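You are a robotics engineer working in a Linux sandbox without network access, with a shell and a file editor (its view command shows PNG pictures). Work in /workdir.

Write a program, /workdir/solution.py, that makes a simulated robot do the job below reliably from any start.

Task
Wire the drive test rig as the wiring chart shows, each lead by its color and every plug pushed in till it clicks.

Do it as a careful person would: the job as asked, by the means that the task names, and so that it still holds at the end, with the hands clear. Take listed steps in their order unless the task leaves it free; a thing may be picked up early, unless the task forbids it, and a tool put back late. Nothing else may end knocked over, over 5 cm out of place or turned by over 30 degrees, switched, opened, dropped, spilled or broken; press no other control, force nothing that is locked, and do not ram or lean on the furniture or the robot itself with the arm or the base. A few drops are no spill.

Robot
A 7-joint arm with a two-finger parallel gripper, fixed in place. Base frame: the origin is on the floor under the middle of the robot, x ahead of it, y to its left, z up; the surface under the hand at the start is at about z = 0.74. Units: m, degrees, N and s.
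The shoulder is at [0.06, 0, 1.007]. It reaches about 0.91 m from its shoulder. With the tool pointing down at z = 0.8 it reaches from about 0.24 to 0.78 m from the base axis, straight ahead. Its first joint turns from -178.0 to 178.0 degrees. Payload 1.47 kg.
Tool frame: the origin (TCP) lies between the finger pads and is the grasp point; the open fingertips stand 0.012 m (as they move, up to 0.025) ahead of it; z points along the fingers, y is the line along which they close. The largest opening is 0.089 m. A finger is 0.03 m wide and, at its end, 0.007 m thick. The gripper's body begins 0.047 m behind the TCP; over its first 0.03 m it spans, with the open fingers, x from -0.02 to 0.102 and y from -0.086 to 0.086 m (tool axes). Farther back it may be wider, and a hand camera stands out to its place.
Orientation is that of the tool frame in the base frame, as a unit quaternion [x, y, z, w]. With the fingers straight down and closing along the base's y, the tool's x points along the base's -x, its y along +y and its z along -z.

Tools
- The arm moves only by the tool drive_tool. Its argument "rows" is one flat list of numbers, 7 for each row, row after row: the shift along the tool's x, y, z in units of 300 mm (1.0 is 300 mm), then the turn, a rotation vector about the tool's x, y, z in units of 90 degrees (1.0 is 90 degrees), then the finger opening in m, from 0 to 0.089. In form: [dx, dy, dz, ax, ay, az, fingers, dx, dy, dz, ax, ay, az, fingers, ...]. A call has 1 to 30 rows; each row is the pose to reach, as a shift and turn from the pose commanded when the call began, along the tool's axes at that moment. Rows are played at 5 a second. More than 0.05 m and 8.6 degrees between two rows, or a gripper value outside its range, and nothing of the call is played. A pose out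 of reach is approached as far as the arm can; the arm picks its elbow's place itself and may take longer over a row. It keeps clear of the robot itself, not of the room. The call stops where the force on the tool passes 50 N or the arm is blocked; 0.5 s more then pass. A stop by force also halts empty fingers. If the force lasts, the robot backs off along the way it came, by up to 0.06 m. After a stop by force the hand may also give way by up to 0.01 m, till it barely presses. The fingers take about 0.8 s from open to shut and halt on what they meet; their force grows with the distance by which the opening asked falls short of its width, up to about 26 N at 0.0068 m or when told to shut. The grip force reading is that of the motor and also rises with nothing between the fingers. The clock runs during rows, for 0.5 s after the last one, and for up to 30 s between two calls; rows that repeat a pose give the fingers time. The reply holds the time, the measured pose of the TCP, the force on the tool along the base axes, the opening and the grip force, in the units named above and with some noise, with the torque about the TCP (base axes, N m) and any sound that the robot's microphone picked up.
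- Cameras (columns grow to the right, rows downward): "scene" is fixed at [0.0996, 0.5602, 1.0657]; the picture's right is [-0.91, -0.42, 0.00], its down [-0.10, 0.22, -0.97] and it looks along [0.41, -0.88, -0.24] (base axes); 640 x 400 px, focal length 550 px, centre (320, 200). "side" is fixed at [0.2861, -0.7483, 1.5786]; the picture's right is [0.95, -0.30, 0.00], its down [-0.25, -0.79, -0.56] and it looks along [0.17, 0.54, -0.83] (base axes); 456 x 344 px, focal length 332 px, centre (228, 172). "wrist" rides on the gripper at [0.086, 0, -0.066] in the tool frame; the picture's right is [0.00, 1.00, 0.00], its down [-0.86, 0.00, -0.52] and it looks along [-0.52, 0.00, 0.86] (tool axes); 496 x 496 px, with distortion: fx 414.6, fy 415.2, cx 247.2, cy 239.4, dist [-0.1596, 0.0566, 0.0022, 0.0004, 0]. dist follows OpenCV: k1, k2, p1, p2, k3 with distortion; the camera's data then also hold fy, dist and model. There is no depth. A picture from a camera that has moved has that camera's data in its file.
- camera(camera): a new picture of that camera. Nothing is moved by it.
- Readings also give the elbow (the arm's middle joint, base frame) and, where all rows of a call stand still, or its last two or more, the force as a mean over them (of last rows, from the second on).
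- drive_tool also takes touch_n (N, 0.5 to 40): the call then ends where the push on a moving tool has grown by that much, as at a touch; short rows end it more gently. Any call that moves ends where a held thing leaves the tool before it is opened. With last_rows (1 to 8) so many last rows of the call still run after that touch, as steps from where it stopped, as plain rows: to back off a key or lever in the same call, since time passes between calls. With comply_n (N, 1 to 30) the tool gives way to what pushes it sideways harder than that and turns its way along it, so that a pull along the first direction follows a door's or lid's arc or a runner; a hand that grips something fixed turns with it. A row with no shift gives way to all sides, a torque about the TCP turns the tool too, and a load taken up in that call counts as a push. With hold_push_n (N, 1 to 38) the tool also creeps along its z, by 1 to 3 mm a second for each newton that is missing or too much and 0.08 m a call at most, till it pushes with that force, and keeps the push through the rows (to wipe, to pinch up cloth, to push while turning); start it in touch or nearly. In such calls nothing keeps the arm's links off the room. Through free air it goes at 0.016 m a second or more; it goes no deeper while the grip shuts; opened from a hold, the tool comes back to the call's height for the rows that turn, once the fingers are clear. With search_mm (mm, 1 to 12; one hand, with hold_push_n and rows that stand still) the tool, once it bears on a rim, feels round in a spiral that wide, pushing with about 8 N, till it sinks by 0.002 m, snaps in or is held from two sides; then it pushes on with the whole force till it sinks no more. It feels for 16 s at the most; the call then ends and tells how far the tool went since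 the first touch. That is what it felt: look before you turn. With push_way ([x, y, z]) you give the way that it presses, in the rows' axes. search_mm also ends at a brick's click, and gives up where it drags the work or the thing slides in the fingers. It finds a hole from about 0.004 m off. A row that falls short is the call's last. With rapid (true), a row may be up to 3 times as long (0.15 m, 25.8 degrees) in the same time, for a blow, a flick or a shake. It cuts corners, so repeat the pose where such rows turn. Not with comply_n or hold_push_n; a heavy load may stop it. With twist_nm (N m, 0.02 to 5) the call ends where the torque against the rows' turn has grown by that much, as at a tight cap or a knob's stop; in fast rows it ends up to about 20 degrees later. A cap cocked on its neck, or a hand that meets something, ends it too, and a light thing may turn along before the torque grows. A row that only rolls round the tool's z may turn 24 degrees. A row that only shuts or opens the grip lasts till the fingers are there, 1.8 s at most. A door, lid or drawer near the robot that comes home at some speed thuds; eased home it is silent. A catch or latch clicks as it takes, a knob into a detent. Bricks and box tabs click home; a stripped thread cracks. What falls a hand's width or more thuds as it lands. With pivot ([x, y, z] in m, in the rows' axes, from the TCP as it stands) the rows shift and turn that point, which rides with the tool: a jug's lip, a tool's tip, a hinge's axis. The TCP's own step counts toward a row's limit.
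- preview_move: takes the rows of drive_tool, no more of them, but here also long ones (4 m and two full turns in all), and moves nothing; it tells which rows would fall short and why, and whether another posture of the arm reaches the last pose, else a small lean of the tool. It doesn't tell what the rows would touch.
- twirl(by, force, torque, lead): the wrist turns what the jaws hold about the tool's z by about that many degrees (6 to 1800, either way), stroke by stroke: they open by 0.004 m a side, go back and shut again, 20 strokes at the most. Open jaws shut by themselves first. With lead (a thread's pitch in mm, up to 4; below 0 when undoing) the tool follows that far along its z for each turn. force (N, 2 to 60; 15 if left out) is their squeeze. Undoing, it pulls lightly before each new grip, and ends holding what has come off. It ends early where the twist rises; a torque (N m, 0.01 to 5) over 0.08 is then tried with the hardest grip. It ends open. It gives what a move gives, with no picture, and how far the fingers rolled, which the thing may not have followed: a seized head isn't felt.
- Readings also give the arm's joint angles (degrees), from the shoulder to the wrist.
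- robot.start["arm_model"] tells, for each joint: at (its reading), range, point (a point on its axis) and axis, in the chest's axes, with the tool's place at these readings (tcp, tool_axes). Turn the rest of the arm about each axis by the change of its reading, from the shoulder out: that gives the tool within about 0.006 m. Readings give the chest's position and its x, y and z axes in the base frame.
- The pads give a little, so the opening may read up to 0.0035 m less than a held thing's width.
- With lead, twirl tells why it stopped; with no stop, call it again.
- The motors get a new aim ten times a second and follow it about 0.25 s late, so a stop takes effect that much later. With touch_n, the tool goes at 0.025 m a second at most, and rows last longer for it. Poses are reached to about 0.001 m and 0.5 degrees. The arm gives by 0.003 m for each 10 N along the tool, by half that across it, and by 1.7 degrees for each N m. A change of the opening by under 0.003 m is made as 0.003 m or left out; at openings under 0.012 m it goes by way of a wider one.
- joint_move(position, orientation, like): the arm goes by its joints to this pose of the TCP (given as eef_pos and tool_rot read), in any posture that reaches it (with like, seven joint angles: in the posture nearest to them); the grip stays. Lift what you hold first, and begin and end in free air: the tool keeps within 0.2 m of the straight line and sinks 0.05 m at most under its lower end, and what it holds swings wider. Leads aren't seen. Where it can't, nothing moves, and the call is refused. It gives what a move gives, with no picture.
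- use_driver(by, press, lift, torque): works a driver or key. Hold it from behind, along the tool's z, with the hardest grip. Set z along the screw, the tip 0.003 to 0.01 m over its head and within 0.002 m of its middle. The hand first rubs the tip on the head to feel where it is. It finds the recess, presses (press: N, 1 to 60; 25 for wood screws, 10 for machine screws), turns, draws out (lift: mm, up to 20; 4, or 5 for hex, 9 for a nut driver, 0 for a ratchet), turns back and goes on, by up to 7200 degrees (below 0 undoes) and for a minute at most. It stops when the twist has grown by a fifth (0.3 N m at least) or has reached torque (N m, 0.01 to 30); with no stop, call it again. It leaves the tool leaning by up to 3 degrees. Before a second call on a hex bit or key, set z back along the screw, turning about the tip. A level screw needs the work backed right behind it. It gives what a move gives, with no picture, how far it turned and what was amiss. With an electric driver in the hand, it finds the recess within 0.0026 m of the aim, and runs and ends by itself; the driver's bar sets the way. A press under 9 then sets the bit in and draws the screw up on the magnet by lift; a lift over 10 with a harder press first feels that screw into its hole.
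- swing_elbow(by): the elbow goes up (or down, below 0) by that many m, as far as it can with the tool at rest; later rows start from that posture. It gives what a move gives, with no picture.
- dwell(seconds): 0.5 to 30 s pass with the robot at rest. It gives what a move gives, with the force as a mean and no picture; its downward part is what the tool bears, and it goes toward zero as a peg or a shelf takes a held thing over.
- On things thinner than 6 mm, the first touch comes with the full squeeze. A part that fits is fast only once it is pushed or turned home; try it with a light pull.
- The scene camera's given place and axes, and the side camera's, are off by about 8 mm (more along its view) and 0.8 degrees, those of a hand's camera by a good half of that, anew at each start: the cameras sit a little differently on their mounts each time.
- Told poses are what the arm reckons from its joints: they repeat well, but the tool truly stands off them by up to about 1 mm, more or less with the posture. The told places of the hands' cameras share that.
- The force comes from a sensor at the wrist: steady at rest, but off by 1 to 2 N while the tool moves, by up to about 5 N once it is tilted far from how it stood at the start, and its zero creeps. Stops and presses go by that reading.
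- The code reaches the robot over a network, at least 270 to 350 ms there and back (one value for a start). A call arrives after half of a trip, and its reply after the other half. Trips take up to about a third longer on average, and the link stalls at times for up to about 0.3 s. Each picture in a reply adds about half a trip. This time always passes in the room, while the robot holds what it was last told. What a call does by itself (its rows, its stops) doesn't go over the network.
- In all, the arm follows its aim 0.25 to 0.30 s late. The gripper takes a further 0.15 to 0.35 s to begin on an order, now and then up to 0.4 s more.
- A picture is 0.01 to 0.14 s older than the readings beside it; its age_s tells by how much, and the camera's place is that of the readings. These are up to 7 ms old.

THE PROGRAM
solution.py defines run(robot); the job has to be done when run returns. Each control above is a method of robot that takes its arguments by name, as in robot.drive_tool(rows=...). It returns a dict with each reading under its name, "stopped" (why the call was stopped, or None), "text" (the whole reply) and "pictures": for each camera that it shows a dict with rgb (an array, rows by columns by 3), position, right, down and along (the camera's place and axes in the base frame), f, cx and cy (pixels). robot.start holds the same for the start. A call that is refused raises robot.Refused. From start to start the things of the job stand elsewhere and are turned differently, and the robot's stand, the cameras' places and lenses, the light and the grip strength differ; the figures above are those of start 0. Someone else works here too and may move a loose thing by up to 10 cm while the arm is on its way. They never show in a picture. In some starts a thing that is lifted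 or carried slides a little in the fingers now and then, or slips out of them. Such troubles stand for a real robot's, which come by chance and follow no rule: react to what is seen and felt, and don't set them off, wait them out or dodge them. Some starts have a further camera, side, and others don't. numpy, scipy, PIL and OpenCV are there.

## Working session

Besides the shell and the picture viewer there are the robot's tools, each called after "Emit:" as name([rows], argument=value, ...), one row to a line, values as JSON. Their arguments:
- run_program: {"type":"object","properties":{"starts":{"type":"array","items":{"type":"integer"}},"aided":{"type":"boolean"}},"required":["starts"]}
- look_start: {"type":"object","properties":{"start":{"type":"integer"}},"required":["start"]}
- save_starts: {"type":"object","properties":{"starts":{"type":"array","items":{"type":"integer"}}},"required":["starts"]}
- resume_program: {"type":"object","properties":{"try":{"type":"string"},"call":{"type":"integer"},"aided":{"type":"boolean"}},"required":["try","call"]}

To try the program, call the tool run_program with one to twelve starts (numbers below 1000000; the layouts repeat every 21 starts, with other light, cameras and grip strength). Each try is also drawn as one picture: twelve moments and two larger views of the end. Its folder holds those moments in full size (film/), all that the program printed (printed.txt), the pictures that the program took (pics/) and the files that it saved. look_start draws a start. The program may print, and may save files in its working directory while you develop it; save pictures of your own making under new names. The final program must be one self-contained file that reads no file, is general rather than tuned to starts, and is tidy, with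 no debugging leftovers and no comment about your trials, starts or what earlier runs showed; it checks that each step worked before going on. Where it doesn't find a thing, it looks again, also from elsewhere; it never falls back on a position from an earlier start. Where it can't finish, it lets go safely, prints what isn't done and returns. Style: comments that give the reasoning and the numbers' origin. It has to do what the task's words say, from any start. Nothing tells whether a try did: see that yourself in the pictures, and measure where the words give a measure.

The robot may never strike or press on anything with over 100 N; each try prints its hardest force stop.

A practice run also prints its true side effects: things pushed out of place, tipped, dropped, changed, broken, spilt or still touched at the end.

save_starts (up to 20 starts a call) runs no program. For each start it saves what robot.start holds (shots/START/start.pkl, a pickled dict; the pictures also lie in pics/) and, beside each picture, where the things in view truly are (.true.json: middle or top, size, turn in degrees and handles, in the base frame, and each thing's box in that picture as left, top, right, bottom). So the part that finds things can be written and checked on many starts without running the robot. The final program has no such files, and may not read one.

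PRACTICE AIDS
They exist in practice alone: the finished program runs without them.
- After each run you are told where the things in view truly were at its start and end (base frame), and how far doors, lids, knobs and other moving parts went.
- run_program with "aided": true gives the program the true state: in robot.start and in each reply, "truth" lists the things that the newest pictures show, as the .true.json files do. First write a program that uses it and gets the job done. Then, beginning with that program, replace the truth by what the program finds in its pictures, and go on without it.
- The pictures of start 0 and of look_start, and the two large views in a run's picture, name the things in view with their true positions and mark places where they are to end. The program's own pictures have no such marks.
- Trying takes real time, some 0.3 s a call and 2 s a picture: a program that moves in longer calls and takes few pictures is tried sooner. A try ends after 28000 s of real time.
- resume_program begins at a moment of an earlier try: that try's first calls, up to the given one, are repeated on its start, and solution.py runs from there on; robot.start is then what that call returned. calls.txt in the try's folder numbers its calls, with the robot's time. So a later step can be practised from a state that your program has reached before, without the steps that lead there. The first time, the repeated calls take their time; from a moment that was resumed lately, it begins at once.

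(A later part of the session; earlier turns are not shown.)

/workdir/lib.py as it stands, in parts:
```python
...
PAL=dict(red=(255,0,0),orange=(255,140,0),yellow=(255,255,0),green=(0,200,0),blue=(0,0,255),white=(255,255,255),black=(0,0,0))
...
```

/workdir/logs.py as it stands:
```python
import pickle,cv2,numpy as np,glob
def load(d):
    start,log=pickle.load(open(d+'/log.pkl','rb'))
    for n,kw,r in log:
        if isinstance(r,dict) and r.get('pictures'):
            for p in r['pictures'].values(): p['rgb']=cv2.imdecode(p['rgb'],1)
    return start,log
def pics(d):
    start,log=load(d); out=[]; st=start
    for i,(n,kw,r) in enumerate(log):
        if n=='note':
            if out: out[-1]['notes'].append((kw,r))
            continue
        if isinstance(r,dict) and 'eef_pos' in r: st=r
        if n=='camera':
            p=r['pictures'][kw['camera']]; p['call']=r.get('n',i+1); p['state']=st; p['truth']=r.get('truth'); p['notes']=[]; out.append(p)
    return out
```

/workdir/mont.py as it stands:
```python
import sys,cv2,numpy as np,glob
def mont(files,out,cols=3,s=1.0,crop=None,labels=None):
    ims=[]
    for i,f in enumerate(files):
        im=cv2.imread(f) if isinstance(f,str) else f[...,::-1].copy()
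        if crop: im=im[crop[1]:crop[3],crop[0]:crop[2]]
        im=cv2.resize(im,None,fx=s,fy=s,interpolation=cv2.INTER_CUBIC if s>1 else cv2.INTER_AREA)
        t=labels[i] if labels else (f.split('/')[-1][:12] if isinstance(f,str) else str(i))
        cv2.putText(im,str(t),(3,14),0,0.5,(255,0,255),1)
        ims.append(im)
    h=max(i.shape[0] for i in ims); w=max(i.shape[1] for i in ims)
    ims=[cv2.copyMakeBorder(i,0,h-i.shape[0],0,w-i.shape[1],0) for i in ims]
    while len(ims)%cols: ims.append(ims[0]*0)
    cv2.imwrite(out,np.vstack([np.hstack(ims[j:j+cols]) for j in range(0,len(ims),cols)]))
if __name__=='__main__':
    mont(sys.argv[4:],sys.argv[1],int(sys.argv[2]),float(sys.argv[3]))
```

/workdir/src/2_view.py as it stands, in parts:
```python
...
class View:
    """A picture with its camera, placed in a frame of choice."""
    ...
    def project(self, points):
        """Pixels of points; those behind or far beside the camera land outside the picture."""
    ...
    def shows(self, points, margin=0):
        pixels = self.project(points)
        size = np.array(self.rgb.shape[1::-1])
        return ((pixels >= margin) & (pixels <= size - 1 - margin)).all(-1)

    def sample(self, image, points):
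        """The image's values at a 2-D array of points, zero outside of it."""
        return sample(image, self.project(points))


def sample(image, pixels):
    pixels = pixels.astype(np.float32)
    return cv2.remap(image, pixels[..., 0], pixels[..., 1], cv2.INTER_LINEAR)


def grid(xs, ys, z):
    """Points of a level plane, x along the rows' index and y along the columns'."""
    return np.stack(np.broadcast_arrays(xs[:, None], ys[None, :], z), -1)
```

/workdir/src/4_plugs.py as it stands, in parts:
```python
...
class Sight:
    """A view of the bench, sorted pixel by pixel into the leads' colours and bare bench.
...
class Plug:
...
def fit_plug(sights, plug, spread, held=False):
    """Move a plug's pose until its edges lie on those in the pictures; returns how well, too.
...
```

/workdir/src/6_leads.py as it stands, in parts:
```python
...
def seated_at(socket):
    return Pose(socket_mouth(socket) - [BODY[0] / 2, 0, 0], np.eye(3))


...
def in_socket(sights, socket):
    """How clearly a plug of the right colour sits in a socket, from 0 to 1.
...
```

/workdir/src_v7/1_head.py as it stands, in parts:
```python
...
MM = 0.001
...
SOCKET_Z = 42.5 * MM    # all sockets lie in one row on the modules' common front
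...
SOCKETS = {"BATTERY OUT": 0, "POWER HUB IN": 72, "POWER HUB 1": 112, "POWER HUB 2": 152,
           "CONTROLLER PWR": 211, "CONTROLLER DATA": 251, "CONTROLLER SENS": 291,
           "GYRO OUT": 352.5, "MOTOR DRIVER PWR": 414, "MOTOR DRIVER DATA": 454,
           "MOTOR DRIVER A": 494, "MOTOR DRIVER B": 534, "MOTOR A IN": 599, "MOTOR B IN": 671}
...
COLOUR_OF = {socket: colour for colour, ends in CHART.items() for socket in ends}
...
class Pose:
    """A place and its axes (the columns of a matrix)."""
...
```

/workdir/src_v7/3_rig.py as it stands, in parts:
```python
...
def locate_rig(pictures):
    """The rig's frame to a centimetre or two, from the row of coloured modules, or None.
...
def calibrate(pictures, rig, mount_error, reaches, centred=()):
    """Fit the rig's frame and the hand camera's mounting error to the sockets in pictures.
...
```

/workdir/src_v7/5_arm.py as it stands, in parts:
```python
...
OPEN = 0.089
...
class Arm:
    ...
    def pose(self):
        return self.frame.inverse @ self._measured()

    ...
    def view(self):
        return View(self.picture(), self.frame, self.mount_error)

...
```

Emit:
run_program(starts=[1050,1052,1056,1057,1058,1059,1061,1063,1064,1065,1067,1070])

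```text
start 1050: the program ran to its end; ended at 1642 s after 802 calls; force stops 0; side effects: none; picture: runs/039_start1050/film.png
truly, at the start (base frame, m): red lead middle [0.282, 0.014, 0.743]; red plug middle [0.377, 0.033, 0.747], turned -93.0 degrees; red plug middle [0.375, -0.015, 0.746], turned -93.0 degrees; black lead middle [0.397, 0.023, 0.743]; black plug middle [0.496, 0.001, 0.746], turned -117.0 degrees; black plug middle [0.475, -0.042, 0.746], turned -117.0 degrees; orange lead middle [0.349, -0.193, 0.743]; orange plug middle [0.449, -0.114, 0.746], turned -65.0 degrees; orange plug middle [0.475, -0.157, 0.746], turned -64.0 degrees; white lead middle [0.363, -0.204, 0.745]; white plug middle [0.458, -0.21, 0.747], turned -110.0 degrees; white plug middle [0.444, -0.257, 0.746], turned -109.0 degrees; blue lead middle [0.338, -0.394, 0.743]; blue plug middle [0.435, -0.326, 0.746], turned -67.0 degrees; blue plug middle [0.454, -0.37, 0.746], turned -67.0 degrees; yellow lead middle [0.399, -0.478, 0.743]
truly, at the end (base frame, m): red lead middle [0.455, 0.067, 0.767]; red plug middle [0.546, 0.103, 0.783], turned -90.0 degrees; red plug middle [0.546, 0.031, 0.782], turned -90.0 degrees; black lead middle [0.452, -0.059, 0.762]; black plug middle [0.547, -0.009, 0.782], turned -90.0 degrees; black plug middle [0.547, -0.108, 0.782], turned -90.0 degrees; orange lead middle [0.461, -0.209, 0.765]; orange plug middle [0.546, -0.05, 0.782], turned -88.0 degrees; orange plug middle [0.547, -0.311, 0.782], turned -90.0 degrees; white lead middle [0.463, -0.246, 0.766]; white plug middle [0.546, -0.188, 0.782], turned -88.0 degrees; white plug middle [0.546, -0.25, 0.782], turned -89.0 degrees; blue lead middle [0.445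, -0.247, 0.763]; blue plug middle [0.548, -0.148, 0.782], turned -90.0 degrees; blue plug middle [0.549, -0.351, 0.782], turned -90.0 degrees; yellow lead middle [0.457, -0.448, 0.763]
Setback: something lay in the fingers' way.
Setback: the fingers shut to 17.7 mm, not on the plug's sides.
All plugs are home.

start 1052: the program ran to its end; ended at 1191 s after 612 calls; force stops 0; side effects: none; picture: runs/039_start1052/film.png
truly, at the start (base frame, m): red lead middle [0.408, 0.424, 0.743]; red plug middle [0.483, 0.486, 0.746], turned -65.0 degrees; red plug middle [0.503, 0.442, 0.746], turned -65.0 degrees; black lead middle [0.371, 0.322, 0.743]; black plug middle [0.466, 0.356, 0.746], turned -83.0 degrees; black plug middle [0.471, 0.309, 0.746], turned -83.0 degrees; orange lead middle [0.421, 0.251, 0.742]; orange plug middle [0.55, 0.262, 0.746], turned -96.0 degrees; orange plug middle [0.544, 0.214, 0.746], turned -96.0 degrees; white lead middle [0.428, 0.122, 0.743]; white plug middle [0.518, 0.158, 0.746], turned -83.0 degrees; white plug middle [0.524, 0.11, 0.746], turned -83.0 degrees; blue lead middle [0.387, 0.034, 0.743]; blue plug middle [0.5, 0.07, 0.746], turned -84.0 degrees; blue plug middle [0.505, 0.022, 0.746], turned -84.0 degrees; yellow lead middle [0.389, -0.091, 0.743]
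truly, at the end (base frame, m): red lead middle [0.505, 0.417, 0.765]; red plug middle [0.596, 0.453, 0.782], turned -90.0 degrees; red plug middle [0.596, 0.381, 0.782], turned -90.0 degrees; black lead middle [0.502, 0.291, 0.764]; black plug middle [0.597, 0.341, 0.782], turned -90.0 degrees; black plug middle [0.597, 0.242, 0.782], turned -90.0 degrees; orange lead middle [0.49, 0.17, 0.76]; orange plug middle [0.596, 0.301, 0.781], turned -90.0 degrees; orange plug middle [0.597, 0.039, 0.782], turned -90.0 degrees; white lead middle [0.506, 0.132, 0.763]; white plug middle [0.596, 0.162, 0.782], turned -90.0 degrees; white plug middle [0.596, 0.101, 0.782], turned -90.0 degrees; blue lead middle [0.495, 0.099, 0.763]; blue plug middle [0.598, 0.202, 0.782], turned -89.0 degrees; blue plug middle [0.598, -0.001, 0.782], turned -90.0 degrees; yellow lead middle [0.507, -0.094, 0.764]
All plugs are home.

start 1056: the program ran to its end; ended at 1382 s after 698 calls; force stops 0; side effects: none; picture: runs/039_start1056/film.png
truly, at the start (base frame, m): red lead middle [0.541, -0.021, 0.743]; red plug middle [0.637, -0.026, 0.746], turned -108.0 degrees; red plug middle [0.623, -0.072, 0.746], turned -108.0 degrees; black lead middle [0.441, -0.105, 0.743]; black plug middle [0.536, -0.142, 0.746], turned -125.0 degrees; black plug middle [0.508, -0.181, 0.746], turned -125.0 degrees; orange lead middle [0.369, -0.19, 0.743]; orange plug middle [0.488, -0.242, 0.747], turned -123.0 degrees; orange plug middle [0.46, -0.28, 0.746], turned -124.0 degrees; white lead middle [0.486, -0.24, 0.743]; white plug middle [0.58, -0.261, 0.746], turned -117.0 degrees; white plug middle [0.558, -0.304, 0.746], turned -117.0 degrees; blue lead middle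 [0.347, -0.274, 0.743]; blue plug middle [0.445, -0.338, 0.746], turned -135.0 degrees; blue plug middle [0.412, -0.372, 0.746], turned -135.0 degrees; yellow lead middle [0.246, -0.411, 0.743]
truly, at the end (base frame, m): red lead middle [0.687, -0.098, 0.765]; red plug middle [0.777, -0.137, 0.782], turned -135.0 degrees; red plug middle [0.727, -0.188, 0.782], turned -135.0 degrees; black lead middle [0.596, -0.185, 0.762]; black plug middle [0.698, -0.216, 0.781], turned -135.0 degrees; black plug middle [0.628, -0.286, 0.782], turned -135.0 degrees; orange lead middle [0.502, -0.262, 0.762]; orange plug middle [0.67, -0.245, 0.782], turned -134.0 degrees; orange plug middle [0.485, -0.43, 0.782], turned -135.0 degrees; white lead middle [0.486, -0.301, 0.763]; white plug middle [0.572, -0.343, 0.782], turned -135.0 degrees; white plug middle [0.528, -0.386, 0.782], turned -135.0 degrees; blue lead middle [0.457, -0.315, 0.763]; blue plug middle [0.601, -0.316, 0.782], turned -135.0 degrees; blue plug middle [0.458, -0.459, 0.782], turned -135.0 degrees; yellow lead middle [0.328, -0.461, 0.763]
Setback: the plug has slid too far back in the fingers.
All plugs are home.

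start 1057: the program ran to its end; ended at 1725 s after 844 calls; force stops 0; side effects: none; picture: runs/039_start1057/film.png
truly, at the start (base frame, m): red lead middle [0.471, 0.386, 0.743]; red plug middle [0.561, 0.421, 0.746], turned -83.0 degrees; red plug middle [0.567, 0.374, 0.746], turned -83.0 degrees; black lead middle [0.483, 0.301, 0.743]; black plug middle [0.584, 0.313, 0.746], turned -97.0 degrees; black plug middle [0.578, 0.265, 0.746], turned -97.0 degrees; orange lead middle [0.481, 0.15, 0.743]; orange plug middle [0.6, 0.201, 0.746], turned -84.0 degrees; orange plug middle [0.609, 0.15, 0.746], turned -77.0 degrees; white lead middle [0.5, 0.118, 0.744]; white plug middle [0.592, 0.089, 0.747], turned -119.0 degrees; white plug middle [0.566, 0.049, 0.746], turned -121.0 degrees; blue lead middle [0.474, -0.049, 0.743]; blue plug middle [0.584, -0.006, 0.746], turned -80.0 degrees; blue plug middle [0.592, -0.053, 0.746], turned -80.0 degrees; yellow lead middle [0.497, -0.126, 0.743]
truly, at the end (base frame, m): red lead middle [0.555, 0.367, 0.765]; red plug middle [0.646, 0.403, 0.782], turned -90.0 degrees; red plug middle [0.646, 0.331, 0.782], turned -90.0 degrees; black lead middle [0.552, 0.242, 0.762]; black plug middle [0.647, 0.291, 0.782], turned -90.0 degrees; black plug middle [0.646, 0.192, 0.782], turned -90.0 degrees; orange lead middle [0.561, 0.119, 0.77]; orange plug middle [0.647, 0.251, 0.782], turned -90.0 degrees; orange plug middle [0.647, -0.01, 0.782], turned -91.0 degrees; white lead middle [0.587, 0.115, 0.785]; white plug middle [0.646, 0.112, 0.782], turned 92.0 degrees; white plug middle [0.646, 0.052, 0.782], turned 87.0 degrees; blue lead middle [0.545, 0.052, 0.764]; blue plug middle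 [0.647, 0.151, 0.782], turned -87.0 degrees; blue plug middle [0.648, -0.051, 0.782], turned -90.0 degrees; yellow lead middle [0.557, -0.144, 0.763]
Setback: the fingers shut to 3.2 mm, not on the plug's sides.
Setback: the fingers shut to 0.0 mm, not on the plug's sides.
Setback: the fingers shut to 3.2 mm, not on the plug's sides.
All plugs are home.

start 1058: the program ran to its end; ended at 1309 s after 677 calls; force stops 0; side effects: none; picture: runs/039_start1058/film.png
truly, at the start (base frame, m): red lead middle [0.38, 0.349, 0.743]; red plug middle [0.472, 0.378, 0.746], turned -87.0 degrees; red plug middle [0.475, 0.33, 0.746], turned -87.0 degrees; black lead middle [0.455, 0.449, 0.743]; black plug middle [0.557, 0.441, 0.746], turned -108.0 degrees; black plug middle [0.541, 0.395, 0.746], turned -108.0 degrees; orange lead middle [0.382, 0.274, 0.742]; orange plug middle [0.509, 0.293, 0.746], turned -92.0 degrees; orange plug middle [0.508, 0.245, 0.746], turned -92.0 degrees; white lead middle [0.466, 0.203, 0.743]; white plug middle [0.562, 0.201, 0.746], turned -105.0 degrees; white plug middle [0.549, 0.155, 0.746], turned -105.0 degrees; blue lead middle [0.415, 0.011, 0.745]; blue plug middle [0.5, 0.091, 0.746], turned -61.0 degrees; blue plug middle [0.523, 0.049, 0.746], turned -61.0 degrees; yellow lead middle [0.349, -0.023, 0.743]
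truly, at the end (base frame, m): red lead middle [0.506, 0.466, 0.764]; red plug middle [0.596, 0.502, 0.782], turned -90.0 degrees; red plug middle [0.597, 0.431, 0.782], turned -90.0 degrees; black lead middle [0.502, 0.341, 0.765]; black plug middle [0.597, 0.391, 0.782], turned -90.0 degrees; black plug middle [0.597, 0.292, 0.782], turned -90.0 degrees; orange lead middle [0.491, 0.22, 0.761]; orange plug middle [0.597, 0.351, 0.782], turned -90.0 degrees; orange plug middle [0.597, 0.089, 0.782], turned -90.0 degrees; white lead middle [0.506, 0.182, 0.763]; white plug middle [0.596, 0.212, 0.782], turned -90.0 degrees; white plug middle [0.596, 0.151, 0.782], turned -90.0 degrees; blue lead middle [0.495, 0.147, 0.764]; blue plug middle [0.599, 0.252, 0.782], turned -90.0 degrees; blue plug middle [0.598, 0.049, 0.782], turned -90.0 degrees; yellow lead middle [0.509, -0.055, 0.765]
All plugs are home.

start 1059: the program ran to its end; ended at 1192 s after 609 calls; force stops 0; side effects: none; picture: runs/039_start1059/film.png
truly, at the start (base frame, m): red lead middle [0.383, 0.42, 0.743]; red plug middle [0.479, 0.432, 0.746], turned -97.0 degrees; red plug middle [0.473, 0.385, 0.746], turned -98.0 degrees; black lead middle [0.358, 0.269, 0.743]; black plug middle [0.445, 0.321, 0.746], turned -73.0 degrees; black plug middle [0.459, 0.275, 0.746], turned -73.0 degrees; orange lead middle [0.362, 0.15, 0.742]; orange plug middle [0.49, 0.188, 0.746], turned -83.0 degrees; orange plug middle [0.484, 0.147, 0.746], turned -79.0 degrees; white lead middle [0.407, 0.084, 0.743]; white plug middle [0.499, 0.082, 0.746], turned -108.0 degrees; white plug middle [0.494, 0.037, 0.746], turned -107.0 degrees; blue lead middle [0.332, -0.036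, 0.743]; blue plug middle [0.445, -0.004, 0.746], turned -86.0 degrees; blue plug middle [0.449, -0.052, 0.746], turned -86.0 degrees; yellow lead middle [0.371, -0.125, 0.743]
truly, at the end (base frame, m): red lead middle [0.455, 0.367, 0.765]; red plug middle [0.546, 0.403, 0.782], turned -90.0 degrees; red plug middle [0.546, 0.331, 0.782], turned -90.0 degrees; black lead middle [0.452, 0.241, 0.765]; black plug middle [0.547, 0.291, 0.782], turned -90.0 degrees; black plug middle [0.547, 0.192, 0.782], turned -90.0 degrees; orange lead middle [0.441, 0.122, 0.76]; orange plug middle [0.547, 0.251, 0.782], turned -90.0 degrees; orange plug middle [0.547, -0.011, 0.782], turned -90.0 degrees; white lead middle [0.455, 0.082, 0.766]; white plug middle [0.546, 0.112, 0.782], turned -90.0 degrees; white plug middle [0.546, 0.051, 0.782], turned -90.0 degrees; blue lead middle [0.445, 0.051, 0.765]; blue plug middle [0.548, 0.152, 0.782], turned -90.0 degrees; blue plug middle [0.548, -0.051, 0.782], turned -90.0 degrees; yellow lead middle [0.457, -0.144, 0.764]
All plugs are home.

start 1061: the program ran to its end; ended at 1173 s after 616 calls; force stops 0; side effects: none; picture: runs/039_start1061/film.png
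truly, at the start (base frame, m): red lead middle [0.408, 0.458, 0.743]; red plug middle [0.502, 0.479, 0.746], turned -92.0 degrees; red plug middle [0.5, 0.431, 0.746], turned -92.0 degrees; black lead middle [0.357, 0.296, 0.743]; black plug middle [0.451, 0.332, 0.746], turned -83.0 degrees; black plug middle [0.457, 0.284, 0.746], turned -83.0 degrees; orange lead middle [0.435, 0.256, 0.742]; orange plug middle [0.547, 0.317, 0.746], turned -108.0 degrees; orange plug middle [0.532, 0.271, 0.746], turned -108.0 degrees; white lead middle [0.434, 0.165, 0.743]; white plug middle [0.53, 0.162, 0.746], turned -106.0 degrees; white plug middle [0.516, 0.116, 0.746], turned -106.0 degrees; blue lead middle [0.383, 0.007, 0.743]; blue plug middle [0.485, 0.066, 0.746], turned -72.0 degrees; blue plug middle [0.5, 0.021, 0.746], turned -72.0 degrees; yellow lead middle [0.446, -0.102, 0.744]
truly, at the end (base frame, m): red lead middle [0.505, 0.417, 0.765]; red plug middle [0.596, 0.453, 0.782], turned -90.0 degrees; red plug middle [0.596, 0.381, 0.782], turned -90.0 degrees; black lead middle [0.502, 0.292, 0.763]; black plug middle [0.597, 0.341, 0.782], turned -90.0 degrees; black plug middle [0.597, 0.242, 0.782], turned -90.0 degrees; orange lead middle [0.502, 0.15, 0.763]; orange plug middle [0.596, 0.301, 0.782], turned -90.0 degrees; orange plug middle [0.597, 0.039, 0.782], turned -90.0 degrees; white lead middle [0.506, 0.132, 0.764]; white plug middle [0.596, 0.162, 0.782], turned -90.0 degrees; white plug middle [0.596, 0.101, 0.782], turned -90.0 degrees; blue lead middle [0.495, 0.102, 0.763]; blue plug middle [0.598, 0.202, 0.782], turned -90.0 degrees; blue plug middle [0.598, -0.001, 0.782], turned -90.0 degrees; yellow lead middle [0.507, -0.094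, 0.764]
All plugs are home.

start 1063: the program ran to its end; ended at 1211 s after 624 calls; force stops 0; side effects: none; picture: runs/039_start1063/film.png
truly, at the start (base frame, m): red lead middle [0.511, -0.06, 0.743]; red plug middle [0.586, -0.12, 0.746], turned -143.0 degrees; red plug middle [0.547, -0.149, 0.746], turned -143.0 degrees; black lead middle [0.63, -0.077, 0.743]; black plug middle [0.712, -0.136, 0.746], turned -139.0 degrees; black plug middle [0.676, -0.167, 0.746], turned -140.0 degrees; orange lead middle [0.462, -0.203, 0.742]; orange plug middle [0.589, -0.226, 0.746], turned -111.0 degrees; orange plug middle [0.572, -0.271, 0.746], turned -111.0 degrees; white lead middle [0.43, -0.266, 0.743]; white plug middle [0.519, -0.304, 0.746], turned -128.0 degrees; white plug middle [0.489, -0.342, 0.746], turned -128.0 degrees; blue lead middle [0.37, -0.302, 0.743]; blue plug middle [0.458, -0.38, 0.746], turned -143.0 degrees; blue plug middle [0.42, -0.409, 0.746], turned -143.0 degrees; yellow lead middle [0.277, -0.427, 0.743]
truly, at the end (base frame, m): red lead middle [0.747, -0.1, 0.76]; red plug middle [0.777, -0.137, 0.782], turned -135.0 degrees; red plug middle [0.727, -0.188, 0.782], turned -135.0 degrees; black lead middle [0.596, -0.185, 0.765]; black plug middle [0.698, -0.216, 0.782], turned -135.0 degrees; black plug middle [0.628, -0.286, 0.782], turned -135.0 degrees; orange lead middle [0.502, -0.262, 0.762]; orange plug middle [0.67, -0.245, 0.782], turned -134.0 degrees; orange plug middle [0.485, -0.43, 0.782], turned -135.0 degrees; white lead middle [0.486, -0.3, 0.763]; white plug middle [0.572, -0.343, 0.782], turned -135.0 degrees; white plug middle [0.528, -0.386, 0.782], turned -135.0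 degrees; blue lead middle [0.457, -0.315, 0.763]; blue plug middle [0.601, -0.315, 0.782], turned -135.0 degrees; blue plug middle [0.458, -0.459, 0.782], turned -135.0 degrees; yellow lead middle [0.328, -0.46, 0.764]
All plugs are home.

start 1064: the program ran to its end; ended at 1154 s after 605 calls; force stops 0; side effects: none; picture: runs/039_start1064/film.png
truly, at the start (base frame, m): red lead middle [0.4, 0.493, 0.743]; red plug middle [0.48, 0.552, 0.746], turned -65.0 degrees; red plug middle [0.489, 0.516, 0.746], turned -60.0 degrees; black lead middle [0.432, 0.461, 0.745]; black plug middle [0.535, 0.454, 0.746], turned -104.0 degrees; black plug middle [0.518, 0.414, 0.746], turned -105.0 degrees; orange lead middle [0.401, 0.347, 0.742]; orange plug middle [0.53, 0.357, 0.746], turned -96.0 degrees; orange plug middle [0.524, 0.309, 0.746], turned -96.0 degrees; white lead middle [0.406, 0.277, 0.743]; white plug middle [0.501, 0.264, 0.746], turned -112.0 degrees; white plug middle [0.483, 0.22, 0.746], turned -112.0 degrees; blue lead middle [0.362, 0.166, 0.743]; blue plug middle [0.48, 0.16, 0.746], turned -104.0 degrees; blue plug middle [0.468, 0.114, 0.746], turned -104.0 degrees; yellow lead middle [0.356, 0.067, 0.743]
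truly, at the end (base frame, m): red lead middle [0.505, 0.517, 0.765]; red plug middle [0.596, 0.553, 0.782], turned -90.0 degrees; red plug middle [0.596, 0.481, 0.782], turned -90.0 degrees; black lead middle [0.502, 0.391, 0.763]; black plug middle [0.597, 0.441, 0.782], turned -90.0 degrees; black plug middle [0.597, 0.342, 0.782], turned -90.0 degrees; orange lead middle [0.49, 0.27, 0.763]; orange plug middle [0.597, 0.401, 0.782], turned -90.0 degrees; orange plug middle [0.597, 0.139, 0.782], turned -90.0 degrees; white lead middle [0.506, 0.232, 0.763]; white plug middle [0.596, 0.262, 0.782], turned -90.0 degrees; white plug middle [0.596, 0.201, 0.782], turned -90.0 degrees; blue lead middle [0.496, 0.201, 0.762]; blue plug middle [0.598, 0.302, 0.782], turned -90.0 degrees; blue plug middle [0.598, 0.099, 0.782], turned -90.0 degrees; yellow lead middle [0.507, 0.007, 0.763]
All plugs are home.

start 1065: the program ran to its end; ended at 1331 s after 656 calls; force stops 0; side effects: none; picture: runs/039_start1065/film.png
truly, at the start (base frame, m): red lead middle [0.354, 0.486, 0.743]; red plug middle [0.435, 0.538, 0.746], turned -72.0 degrees; red plug middle [0.45, 0.493, 0.746], turned -72.0 degrees; black lead middle [0.451, 0.412, 0.743]; black plug middle [0.55, 0.435, 0.746], turned -91.0 degrees; black plug middle [0.549, 0.387, 0.746], turned -91.0 degrees; orange lead middle [0.373, 0.287, 0.742]; orange plug middle [0.486, 0.348, 0.746], turned -72.0 degrees; orange plug middle [0.501, 0.302, 0.746], turned -72.0 degrees; white lead middle [0.425, 0.182, 0.743]; white plug middle [0.503, 0.238, 0.746], turned -69.0 degrees; white plug middle [0.52, 0.193, 0.746], turned -69.0 degrees; blue lead middle [0.406, 0.11, 0.743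]; blue plug middle [0.523, 0.129, 0.746], turned -92.0 degrees; blue plug middle [0.521, 0.081, 0.746], turned -92.0 degrees; yellow lead middle [0.407, -0.013, 0.743]
truly, at the end (base frame, m): red lead middle [0.505, 0.517, 0.768]; red plug middle [0.596, 0.553, 0.783], turned -90.0 degrees; red plug middle [0.596, 0.481, 0.782], turned -90.0 degrees; black lead middle [0.502, 0.391, 0.762]; black plug middle [0.597, 0.441, 0.782], turned -90.0 degrees; black plug middle [0.597, 0.342, 0.782], turned -90.0 degrees; orange lead middle [0.49, 0.27, 0.762]; orange plug middle [0.597, 0.401, 0.782], turned -90.0 degrees; orange plug middle [0.597, 0.139, 0.782], turned -90.0 degrees; white lead middle [0.506, 0.231, 0.764]; white plug middle [0.596, 0.262, 0.782], turned -90.0 degrees; white plug middle [0.596, 0.201, 0.782], turned -90.0 degrees; blue lead middle [0.495, 0.2, 0.764]; blue plug middle [0.598, 0.302, 0.782], turned -90.0 degrees; blue plug middle [0.598, 0.099, 0.782], turned -90.0 degrees; yellow lead middle [0.507, 0.006, 0.764]
All plugs are home.

start 1067: the program ran to its end; ended at 1095 s after 585 calls; force stops 0; side effects: none; picture: runs/039_start1067/film.png
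truly, at the start (base frame, m): red lead middle [0.628, 0.021, 0.743]; red plug middle [0.702, -0.04, 0.746], turned -144.0 degrees; red plug middle [0.664, -0.068, 0.746], turned -144.0 degrees; black lead middle [0.481, -0.054, 0.743]; black plug middle [0.58, -0.073, 0.746], turned -115.0 degrees; black plug middle [0.56, -0.117, 0.746], turned -115.0 degrees; orange lead middle [0.508, -0.129, 0.742]; orange plug middle [0.633, -0.173, 0.746], turned -134.0 degrees; orange plug middle [0.6, -0.208, 0.746], turned -134.0 degrees; white lead middle [0.408, -0.255, 0.743]; white plug middle [0.497, -0.292, 0.746], turned -127.0 degrees; white plug middle [0.468, -0.33, 0.746], turned -128.0 degrees; blue lead middle [0.282, -0.272, 0.743]; blue plug middle [0.382, -0.334, 0.746], turned -133.0 degrees; blue plug middle [0.349, -0.369, 0.746], turned -133.0 degrees; yellow lead middle [0.256, -0.388, 0.743]
truly, at the end (base frame, m): red lead middle [0.652, -0.063, 0.765]; red plug middle [0.742, -0.102, 0.782], turned -135.0 degrees; red plug middle [0.691, -0.152, 0.782], turned -135.0 degrees; black lead middle [0.56, -0.149, 0.764]; black plug middle [0.663, -0.181, 0.782], turned -135.0 degrees; black plug middle [0.593, -0.251, 0.782], turned -135.0 degrees; orange lead middle [0.463, -0.233, 0.761]; orange plug middle [0.635, -0.209, 0.782], turned -135.0 degrees; orange plug middle [0.45, -0.394, 0.782], turned -136.0 degrees; white lead middle [0.448, -0.267, 0.766]; white plug middle [0.536, -0.307, 0.782], turned -135.0 degrees; white plug middle [0.493, -0.351, 0.782], turned -135.0 degrees; blue lead middle [0.423, -0.278, 0.762]; blue plug middle [0.566, -0.28, 0.782], turned -135.0 degrees; blue plug middle [0.422, -0.424, 0.782], turned -136.0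 degrees; yellow lead middle [0.292, -0.425, 0.763]
All plugs are home.

start 1070: the program ran to its end; ended at 1272 s after 660 calls; force stops 0; side effects: none; picture: runs/039_start1070/film.png
truly, at the start (base frame, m): red lead middle [0.713, 0.0, 0.743]; red plug middle [0.771, -0.078, 0.746], turned -158.0 degrees; red plug middle [0.726, -0.096, 0.746], turned -158.0 degrees; black lead middle [0.582, -0.083, 0.743]; black plug middle [0.673, -0.129, 0.746], turned -131.0 degrees; black plug middle [0.641, -0.166, 0.746], turned -131.0 degrees; orange lead middle [0.524, -0.168, 0.742]; orange plug middle [0.637, -0.229, 0.746], turned -129.0 degrees; orange plug middle [0.606, -0.267, 0.746], turned -129.0 degrees; white lead middle [0.435, -0.197, 0.743]; white plug middle [0.526, -0.229, 0.746], turned -124.0 degrees; white plug middle [0.5, -0.269, 0.746], turned -124.0 degrees; blue lead middle [0.364, -0.215, 0.743]; blue plug middle [0.459, -0.285, 0.746], turned -138.0 degrees; blue plug middle [0.424, -0.317, 0.746], turned -138.0 degrees; yellow lead middle [0.268, -0.325, 0.743]
truly, at the end (base frame, m): red lead middle [0.723, -0.063, 0.766]; red plug middle [0.813, -0.102, 0.782], turned -135.0 degrees; red plug middle [0.762, -0.152, 0.782], turned -135.0 degrees; black lead middle [0.631, -0.149, 0.762]; black plug middle [0.733, -0.18, 0.782], turned -135.0 degrees; black plug middle [0.664, -0.251, 0.782], turned -135.0 degrees; orange lead middle [0.537, -0.227, 0.761]; orange plug middle [0.705, -0.209, 0.782], turned -134.0 degrees; orange plug middle [0.52, -0.394, 0.782], turned -135.0 degrees; white lead middle [0.521, -0.264, 0.767]; white plug middle [0.607, -0.307, 0.782], turned -135.0 degrees; white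 plug middle [0.564, -0.351, 0.782], turned -135.0 degrees; blue lead middle [0.492, -0.278, 0.765]; blue plug middle [0.637, -0.28, 0.782], turned -135.0 degrees; blue plug middle [0.492, -0.423, 0.782], turned -135.0 degrees; yellow lead middle [0.363, -0.425, 0.764]
All plugs are home.
```

```bash
cd /workdir; ls runs/039_start1057; ls runs/039_start1057/pics | tail -12; ls runs/039_start1057/pics | wc -l; tail -5 runs/039_start1057/calls.txt | cut -c1-250; sed -n '/^def mosaic/,/^def [a-z]/p' lib.py | head -30; head -8 lib.py
```

```text
calls.txt
film
film.png
pics
printed.txt
solution.py
889_wrist.json
889_wrist.png
892_wrist.json
892_wrist.png
895_wrist.json
895_wrist.png
898_wrist.json
898_wrist.png
901_wrist.json
901_wrist.png
904_wrist.json
904_wrist.png
310
840 1717.2 s camera
841 1717.8 s preview_move
842 1720.1 s drive_tool
843 1720.5 s camera
844 1725.1 s drive_tool
def mosaic(P,rig,me,z=0.006):
    pts=grid(np.arange(0.05,-0.38,-MM),np.arange(0.13,-0.8,-MM),z)
    best=np.full(pts.shape[:2],9.); im=np.zeros(pts.shape[:2]+(3,),np.uint8)
    for p in P:
        s=sight_of(p,rig,me); v=s.view
        d=np.linalg.norm(pts-v.pose.at,axis=-1)+5*(v.sample(s.unhidden,pts)<0.99)+20*~v.shows(pts)
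        k=d<best; im[k]=v.sample(v.rgb,pts)[k]; best[k]=d[k]
    for x in (0,100,200,300): cv2.line(im,(0,50+x),(12,50+x),(255,0,255))
    for n,s in SOCKETS.items(): cv2.circle(im,(int(130+s),50),4,PAL[COLOUR_OF[n]],-1)
    return im
def px(p): 
import numpy as np,re,pickle,json,glob
for f in ('1_head','2_view','3_rig','4_plugs','5_arm','6_leads','7_job'):
    exec(compile(open(f'/workdir/src/{f}.py').read(),f'/workdir/src/{f}.py','exec'))
from logs import load,pics
from mont import mont
np.set_printoptions(precision=3,suppress=True,linewidth=170)
def cal008(s):
    t=open(f'runs/008_start{s}/printed.txt').read()
```

View /workdir/runs/039_start1057/film.png

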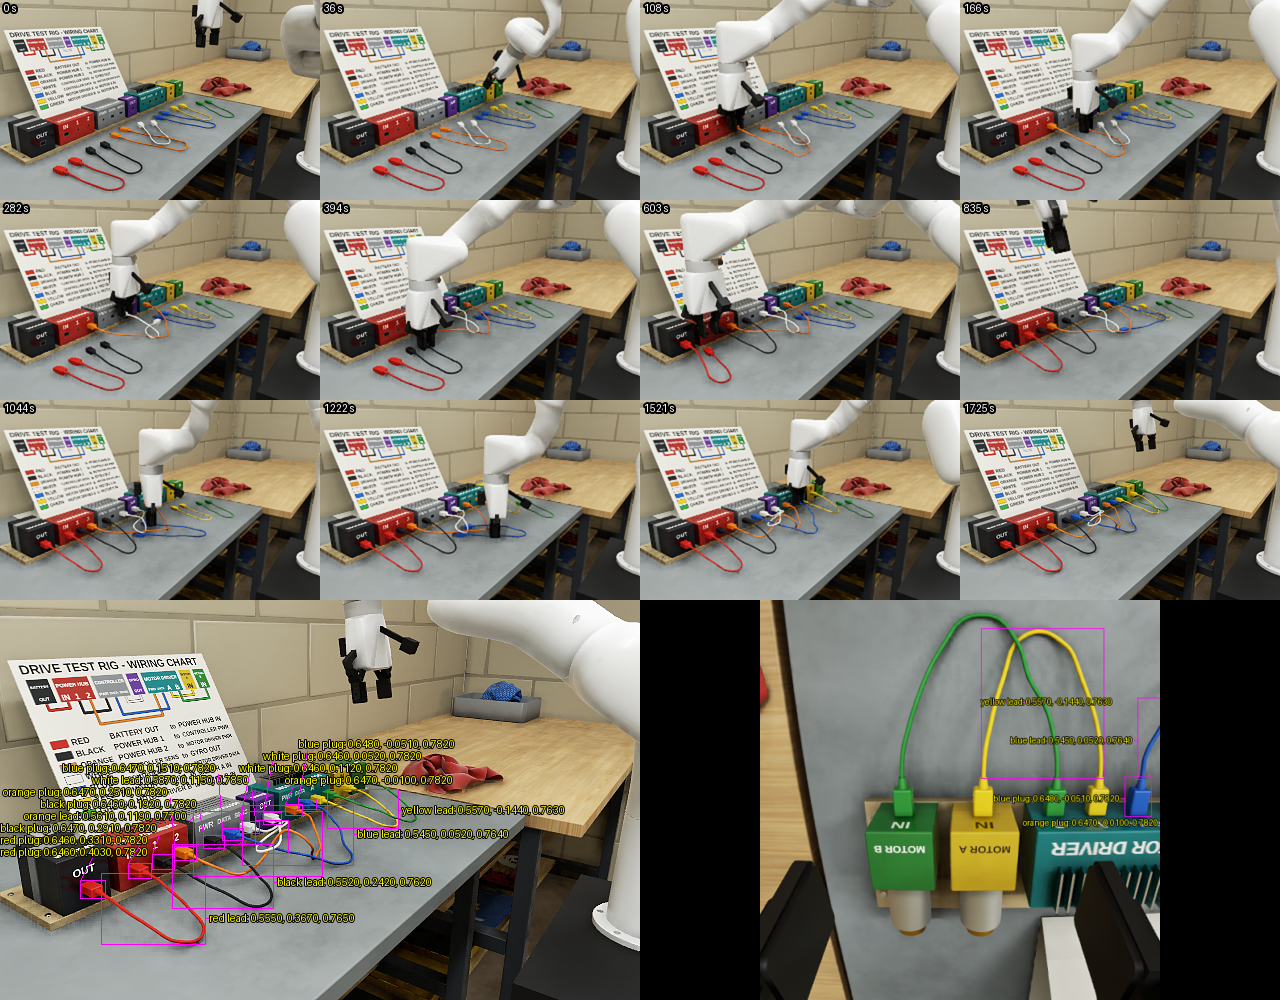

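```bash
cd /workdir && sed -n '/^def sight_of/,/^def [a-z]/p' lib.py | head; cat runs/039_start1057/pics/904_wrist.json | head -c 600; echo; ls runs/039_start1057/pics | head -40 | grep png | tr '\n' ' '; grep "^costs\|^order\|^pair" runs/024_start49/log.txt | head -8 | cut -c1-300
```

```text
def sight_of(p,rig,me):
    return Sight(View(p,rig,me),tool_of(p['state'],rig),p['state']['finger_gap'])
PAL=dict(red=(255,0,0),orange=(255,140,0),yellow=(255,255,0),green=(0,200,0),blue=(0,0,255),white=(255,255,255),black=(0,0,0))
def classes(s):
{"position": [0.5815, -0.2174, 0.9583], "right": [0.0017, 1.0, -0.0026], "down": [0.9332, -0.0007, 0.3593], "along": [0.3593, -0.0031, -0.9332], "f": 414.6, "cx": 247.2, "cy": 239.4, "fy": 415.2, "dist": [-0.1596, 0.0566, 0.0022, 0.0004, 0], "model": "radial", "age_s": 0.043}
000_scene.png 000_side.png 000_wrist.png 003_wrist.png 007_wrist.png 011_wrist.png 014_wrist.png 021_wrist.png 024_wrist.png 028_wrist.png 031_wrist.png 035_wrist.png 038_wrist.png 042_wrist.png 045_wrist.png 049_wrist.png 052_wrist.png 059_wrist.png 072_wrist.png 091_wrist.png costs {red<bla: 0.800, bla<ora: 1.500, ora<bla: 0.600, ora<whi: 0.200, ora<blu: 1.300, whi<ora: 0.600, blu<ora: 1.400, gre<yel: 2.000}
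order [orange, black, red, white, blue, yellow, green]
pair [0.51 0.87]
costs {red<bla: 0.900, bla<ora: 0.300, ora<bla: 0.600, ora<whi: 0.400, ora<blu: 1.300, whi<ora: 1.400, blu<ora: 1.400, gre<yel: 1.800}
order [black, red, orange, white, blue, yellow, green]
costs {red<bla: 0.800, blu<whi: 0.700, gre<yel: 1.800}
order [white, black, red, blue, yellow, green]
pair [1.04 4.62]
```

```bash
cd /workdir && cat > fin.py <<'EOF'
# helpers for runs of the final build (no log): pictures from pics/
from lib import *
from PIL import Image
CAM=Pose(np.array([0.086,0,-0.066]),Rotation.from_matrix(np.array([[0,1,0],[-0.857,0,-0.515],[-0.515,0,0.857]]).T).as_matrix())
def wrist(d):
    P=[]
    for f in sorted(glob.glob(d+'/pics/*_wrist.json'),key=lambda f:int(f.split('/')[-1].split('_')[0])):
        p=json.load(open(f)); p['file']=f[:-4]+'png'; p['n']=int(f.split('/')[-1].split('_')[0]); P.append(p)
    return P
def loaded(p): return {**p,'rgb':np.array(Image.open(p['file']).convert('RGB'))}
def frame(P):
    k=[i for i,p in enumerate(P) if i>1 and p['position'][2]<0.97][0]
    rig=locate_rig([loaded(p) for p in P[k-4:k]])
    return calibrate([loaded(p) for p in P[k:k+6]],rig,np.zeros(6),[20*MM,8*MM,3*MM])[:2]
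def sights(P,rig,me): return [Sight(View(loaded(p),rig,me),View(loaded(p),rig).pose@CAM.inverse,OPEN) for p in P]
def mos(S,z,xs=(0.02,-0.2),ys=(0.04,-0.72),cell=MM):
    pts=grid(np.arange(*xs,-cell),np.arange(*ys,-cell),z); best=np.full(pts.shape[:2],9.); im=np.zeros(pts.shape[:2]+(3,),np.uint8)
    for s in S:
        v=s.view; d=np.linalg.norm(pts-v.pose.at,axis=-1)+5*(v.sample(s.unhidden,pts)<0.99)+20*~v.shows(pts)
        k=d<best; im[k]=v.sample(v.rgb,pts)[k]; best[k]=d[k]
    return im
EOF
cat > t_fin.py <<'EOF'
# usage: t_fin.py RUN : the last close sweep of each try, and how far its plugs stand from their seats
from fin import *
import sys
from multiprocessing import Pool
def one(d):
    P=wrist(d); rig,me=frame(P); S=sights(P[-5:],rig,me); im=mos(S,SOCKET_Z+0.004,xs=(0.025,-0.14))
    F=[]
    for n in SOCKETS:
        p=Plug(COLOUR_OF[n],seated_at(n),socket=n); s=min(S,key=lambda s:abs(s.view.project(p.pose.at)[0]-s.view.centre[0]))
        q,f=fit_plug([s],p,[4*MM,1.5*MM,0.5*MM,0,2,8]); F.append((*(q.pose.at-p.pose.at)/MM,q.pose.yaw,f,in_socket([s],n)))
        cv2.circle(im,(int(40+SOCKETS[n]),5),4,PAL[COLOUR_OF[n]],-1)
    F=np.array(F); name=d.split('start')[1]; cv2.putText(im,name,(3,158),0,0.6,(255,255,0),1)
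    return im,f"{name}: out by at most {np.median(F[:,0])-F[:,0].min():.1f} mm (median {np.median(F[:,0]):.1f}), askew {abs(F[:,3]).max():.1f} deg, least fit {F[:,4].min():.2f}, least colour {F[:,5].min():.2f}"
R=Pool(6).map(one,sorted(glob.glob(f'runs/{sys.argv[1]}_start*')))
print(*[r[1] for r in R],sep='\n'); ims=[r[0] for r in R]; ims+=[0*ims[0]]*(len(ims)%2)
cv2.imwrite('v/a.png',np.vstack([np.hstack(ims[i:i+2]) for i in range(0,len(ims),2)])[...,::-1])
EOF
OMP_NUM_THREADS=1 python t_fin.py 039
```

```text
1050: out by at most 0.7 mm (median -0.1), askew 5.2 deg, least fit 0.37, least colour 0.81
1052: out by at most 0.5 mm (median 0.3), askew 2.2 deg, least fit 0.43, least colour 0.92
1056: out by at most 0.7 mm (median 0.5), askew 1.2 deg, least fit 0.41, least colour 0.72
1057: out by at most 1.0 mm (median -0.2), askew 3.6 deg, least fit 0.40, least colour 0.84
1058: out by at most 0.5 mm (median 0.2), askew 2.1 deg, least fit 0.39, least colour 0.95
1059: out by at most 0.8 mm (median 0.6), askew 2.2 deg, least fit 0.40, least colour 0.86
1061: out by at most 1.0 mm (median 0.3), askew 1.2 deg, least fit 0.41, least colour 0.97
1063: out by at most 0.8 mm (median -0.0), askew 0.9 deg, least fit 0.40, least colour 0.79
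1064: out by at most 1.0 mm (median -0.2), askew 1.1 deg, least fit 0.39, least colour 0.75
1065: out by at most 1.0 mm (median 0.5), askew 1.5 deg, least fit 0.39, least colour 0.93
1067: out by at most 0.7 mm (median -0.3), askew 1.8 deg, least fit 0.38, least colour 0.74
1070: out by at most 0.9 mm (median -0.8), askew 1.4 deg, least fit 0.39, least colour 0.97
```

View /workdir/v/a.png

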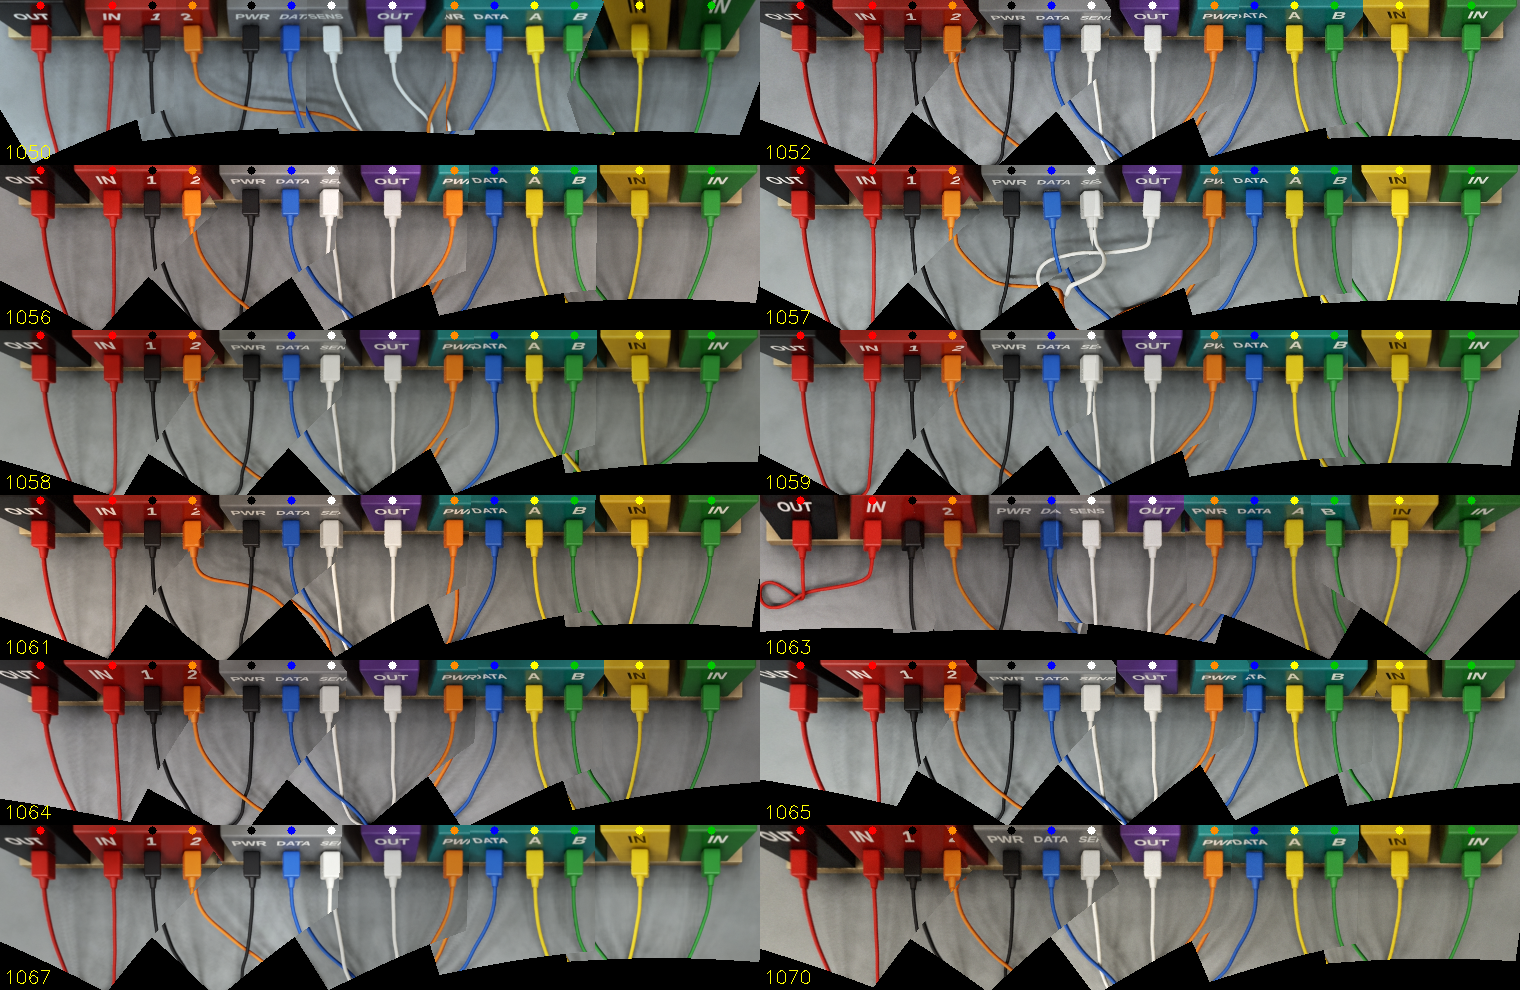

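```bash
cd /workdir && cat > t_fseq.py <<'EOF'
# usage: t_fseq.py RUN start s_centre first last : survey mosaics of a final-build try
from fin import *
import sys
from multiprocessing import Pool
d=f'runs/{sys.argv[1]}_start{sys.argv[2]}'; sc=int(sys.argv[3]); P=wrist(d); rig,me=frame(P)
G=[];g=[]
for p in P[11:]:
    if p['position'][2]>1.0: g.append(p)
    elif g: G.append(g); g=[]
G=[g[i:i+4] for g in G for i in range(0,len(g)-3,4)]
print(len(G),'surveys'); G=G[int(sys.argv[4]):int(sys.argv[5])]
def one(g):
    im=mos(sights(g,rig,me),0.01,xs=(0.03,-0.27),ys=(-sc*MM+0.16,-sc*MM-0.16))[:300,:320].copy(); cv2.putText(im,str(g[0]['n']),(3,292),0,0.5,(255,255,0),1); return im
ims=Pool(6).map(one,G); ims+=[0*ims[0]]*(-len(ims)%5)
cv2.imwrite('v/a.png',np.vstack([np.hstack(ims[i:i+5]) for i in range(0,len(ims),5)])[...,::-1])
EOF
OMP_NUM_THREADS=1 python t_fseq.py 039 1057 330 0 20
```

```text
26 surveys
```

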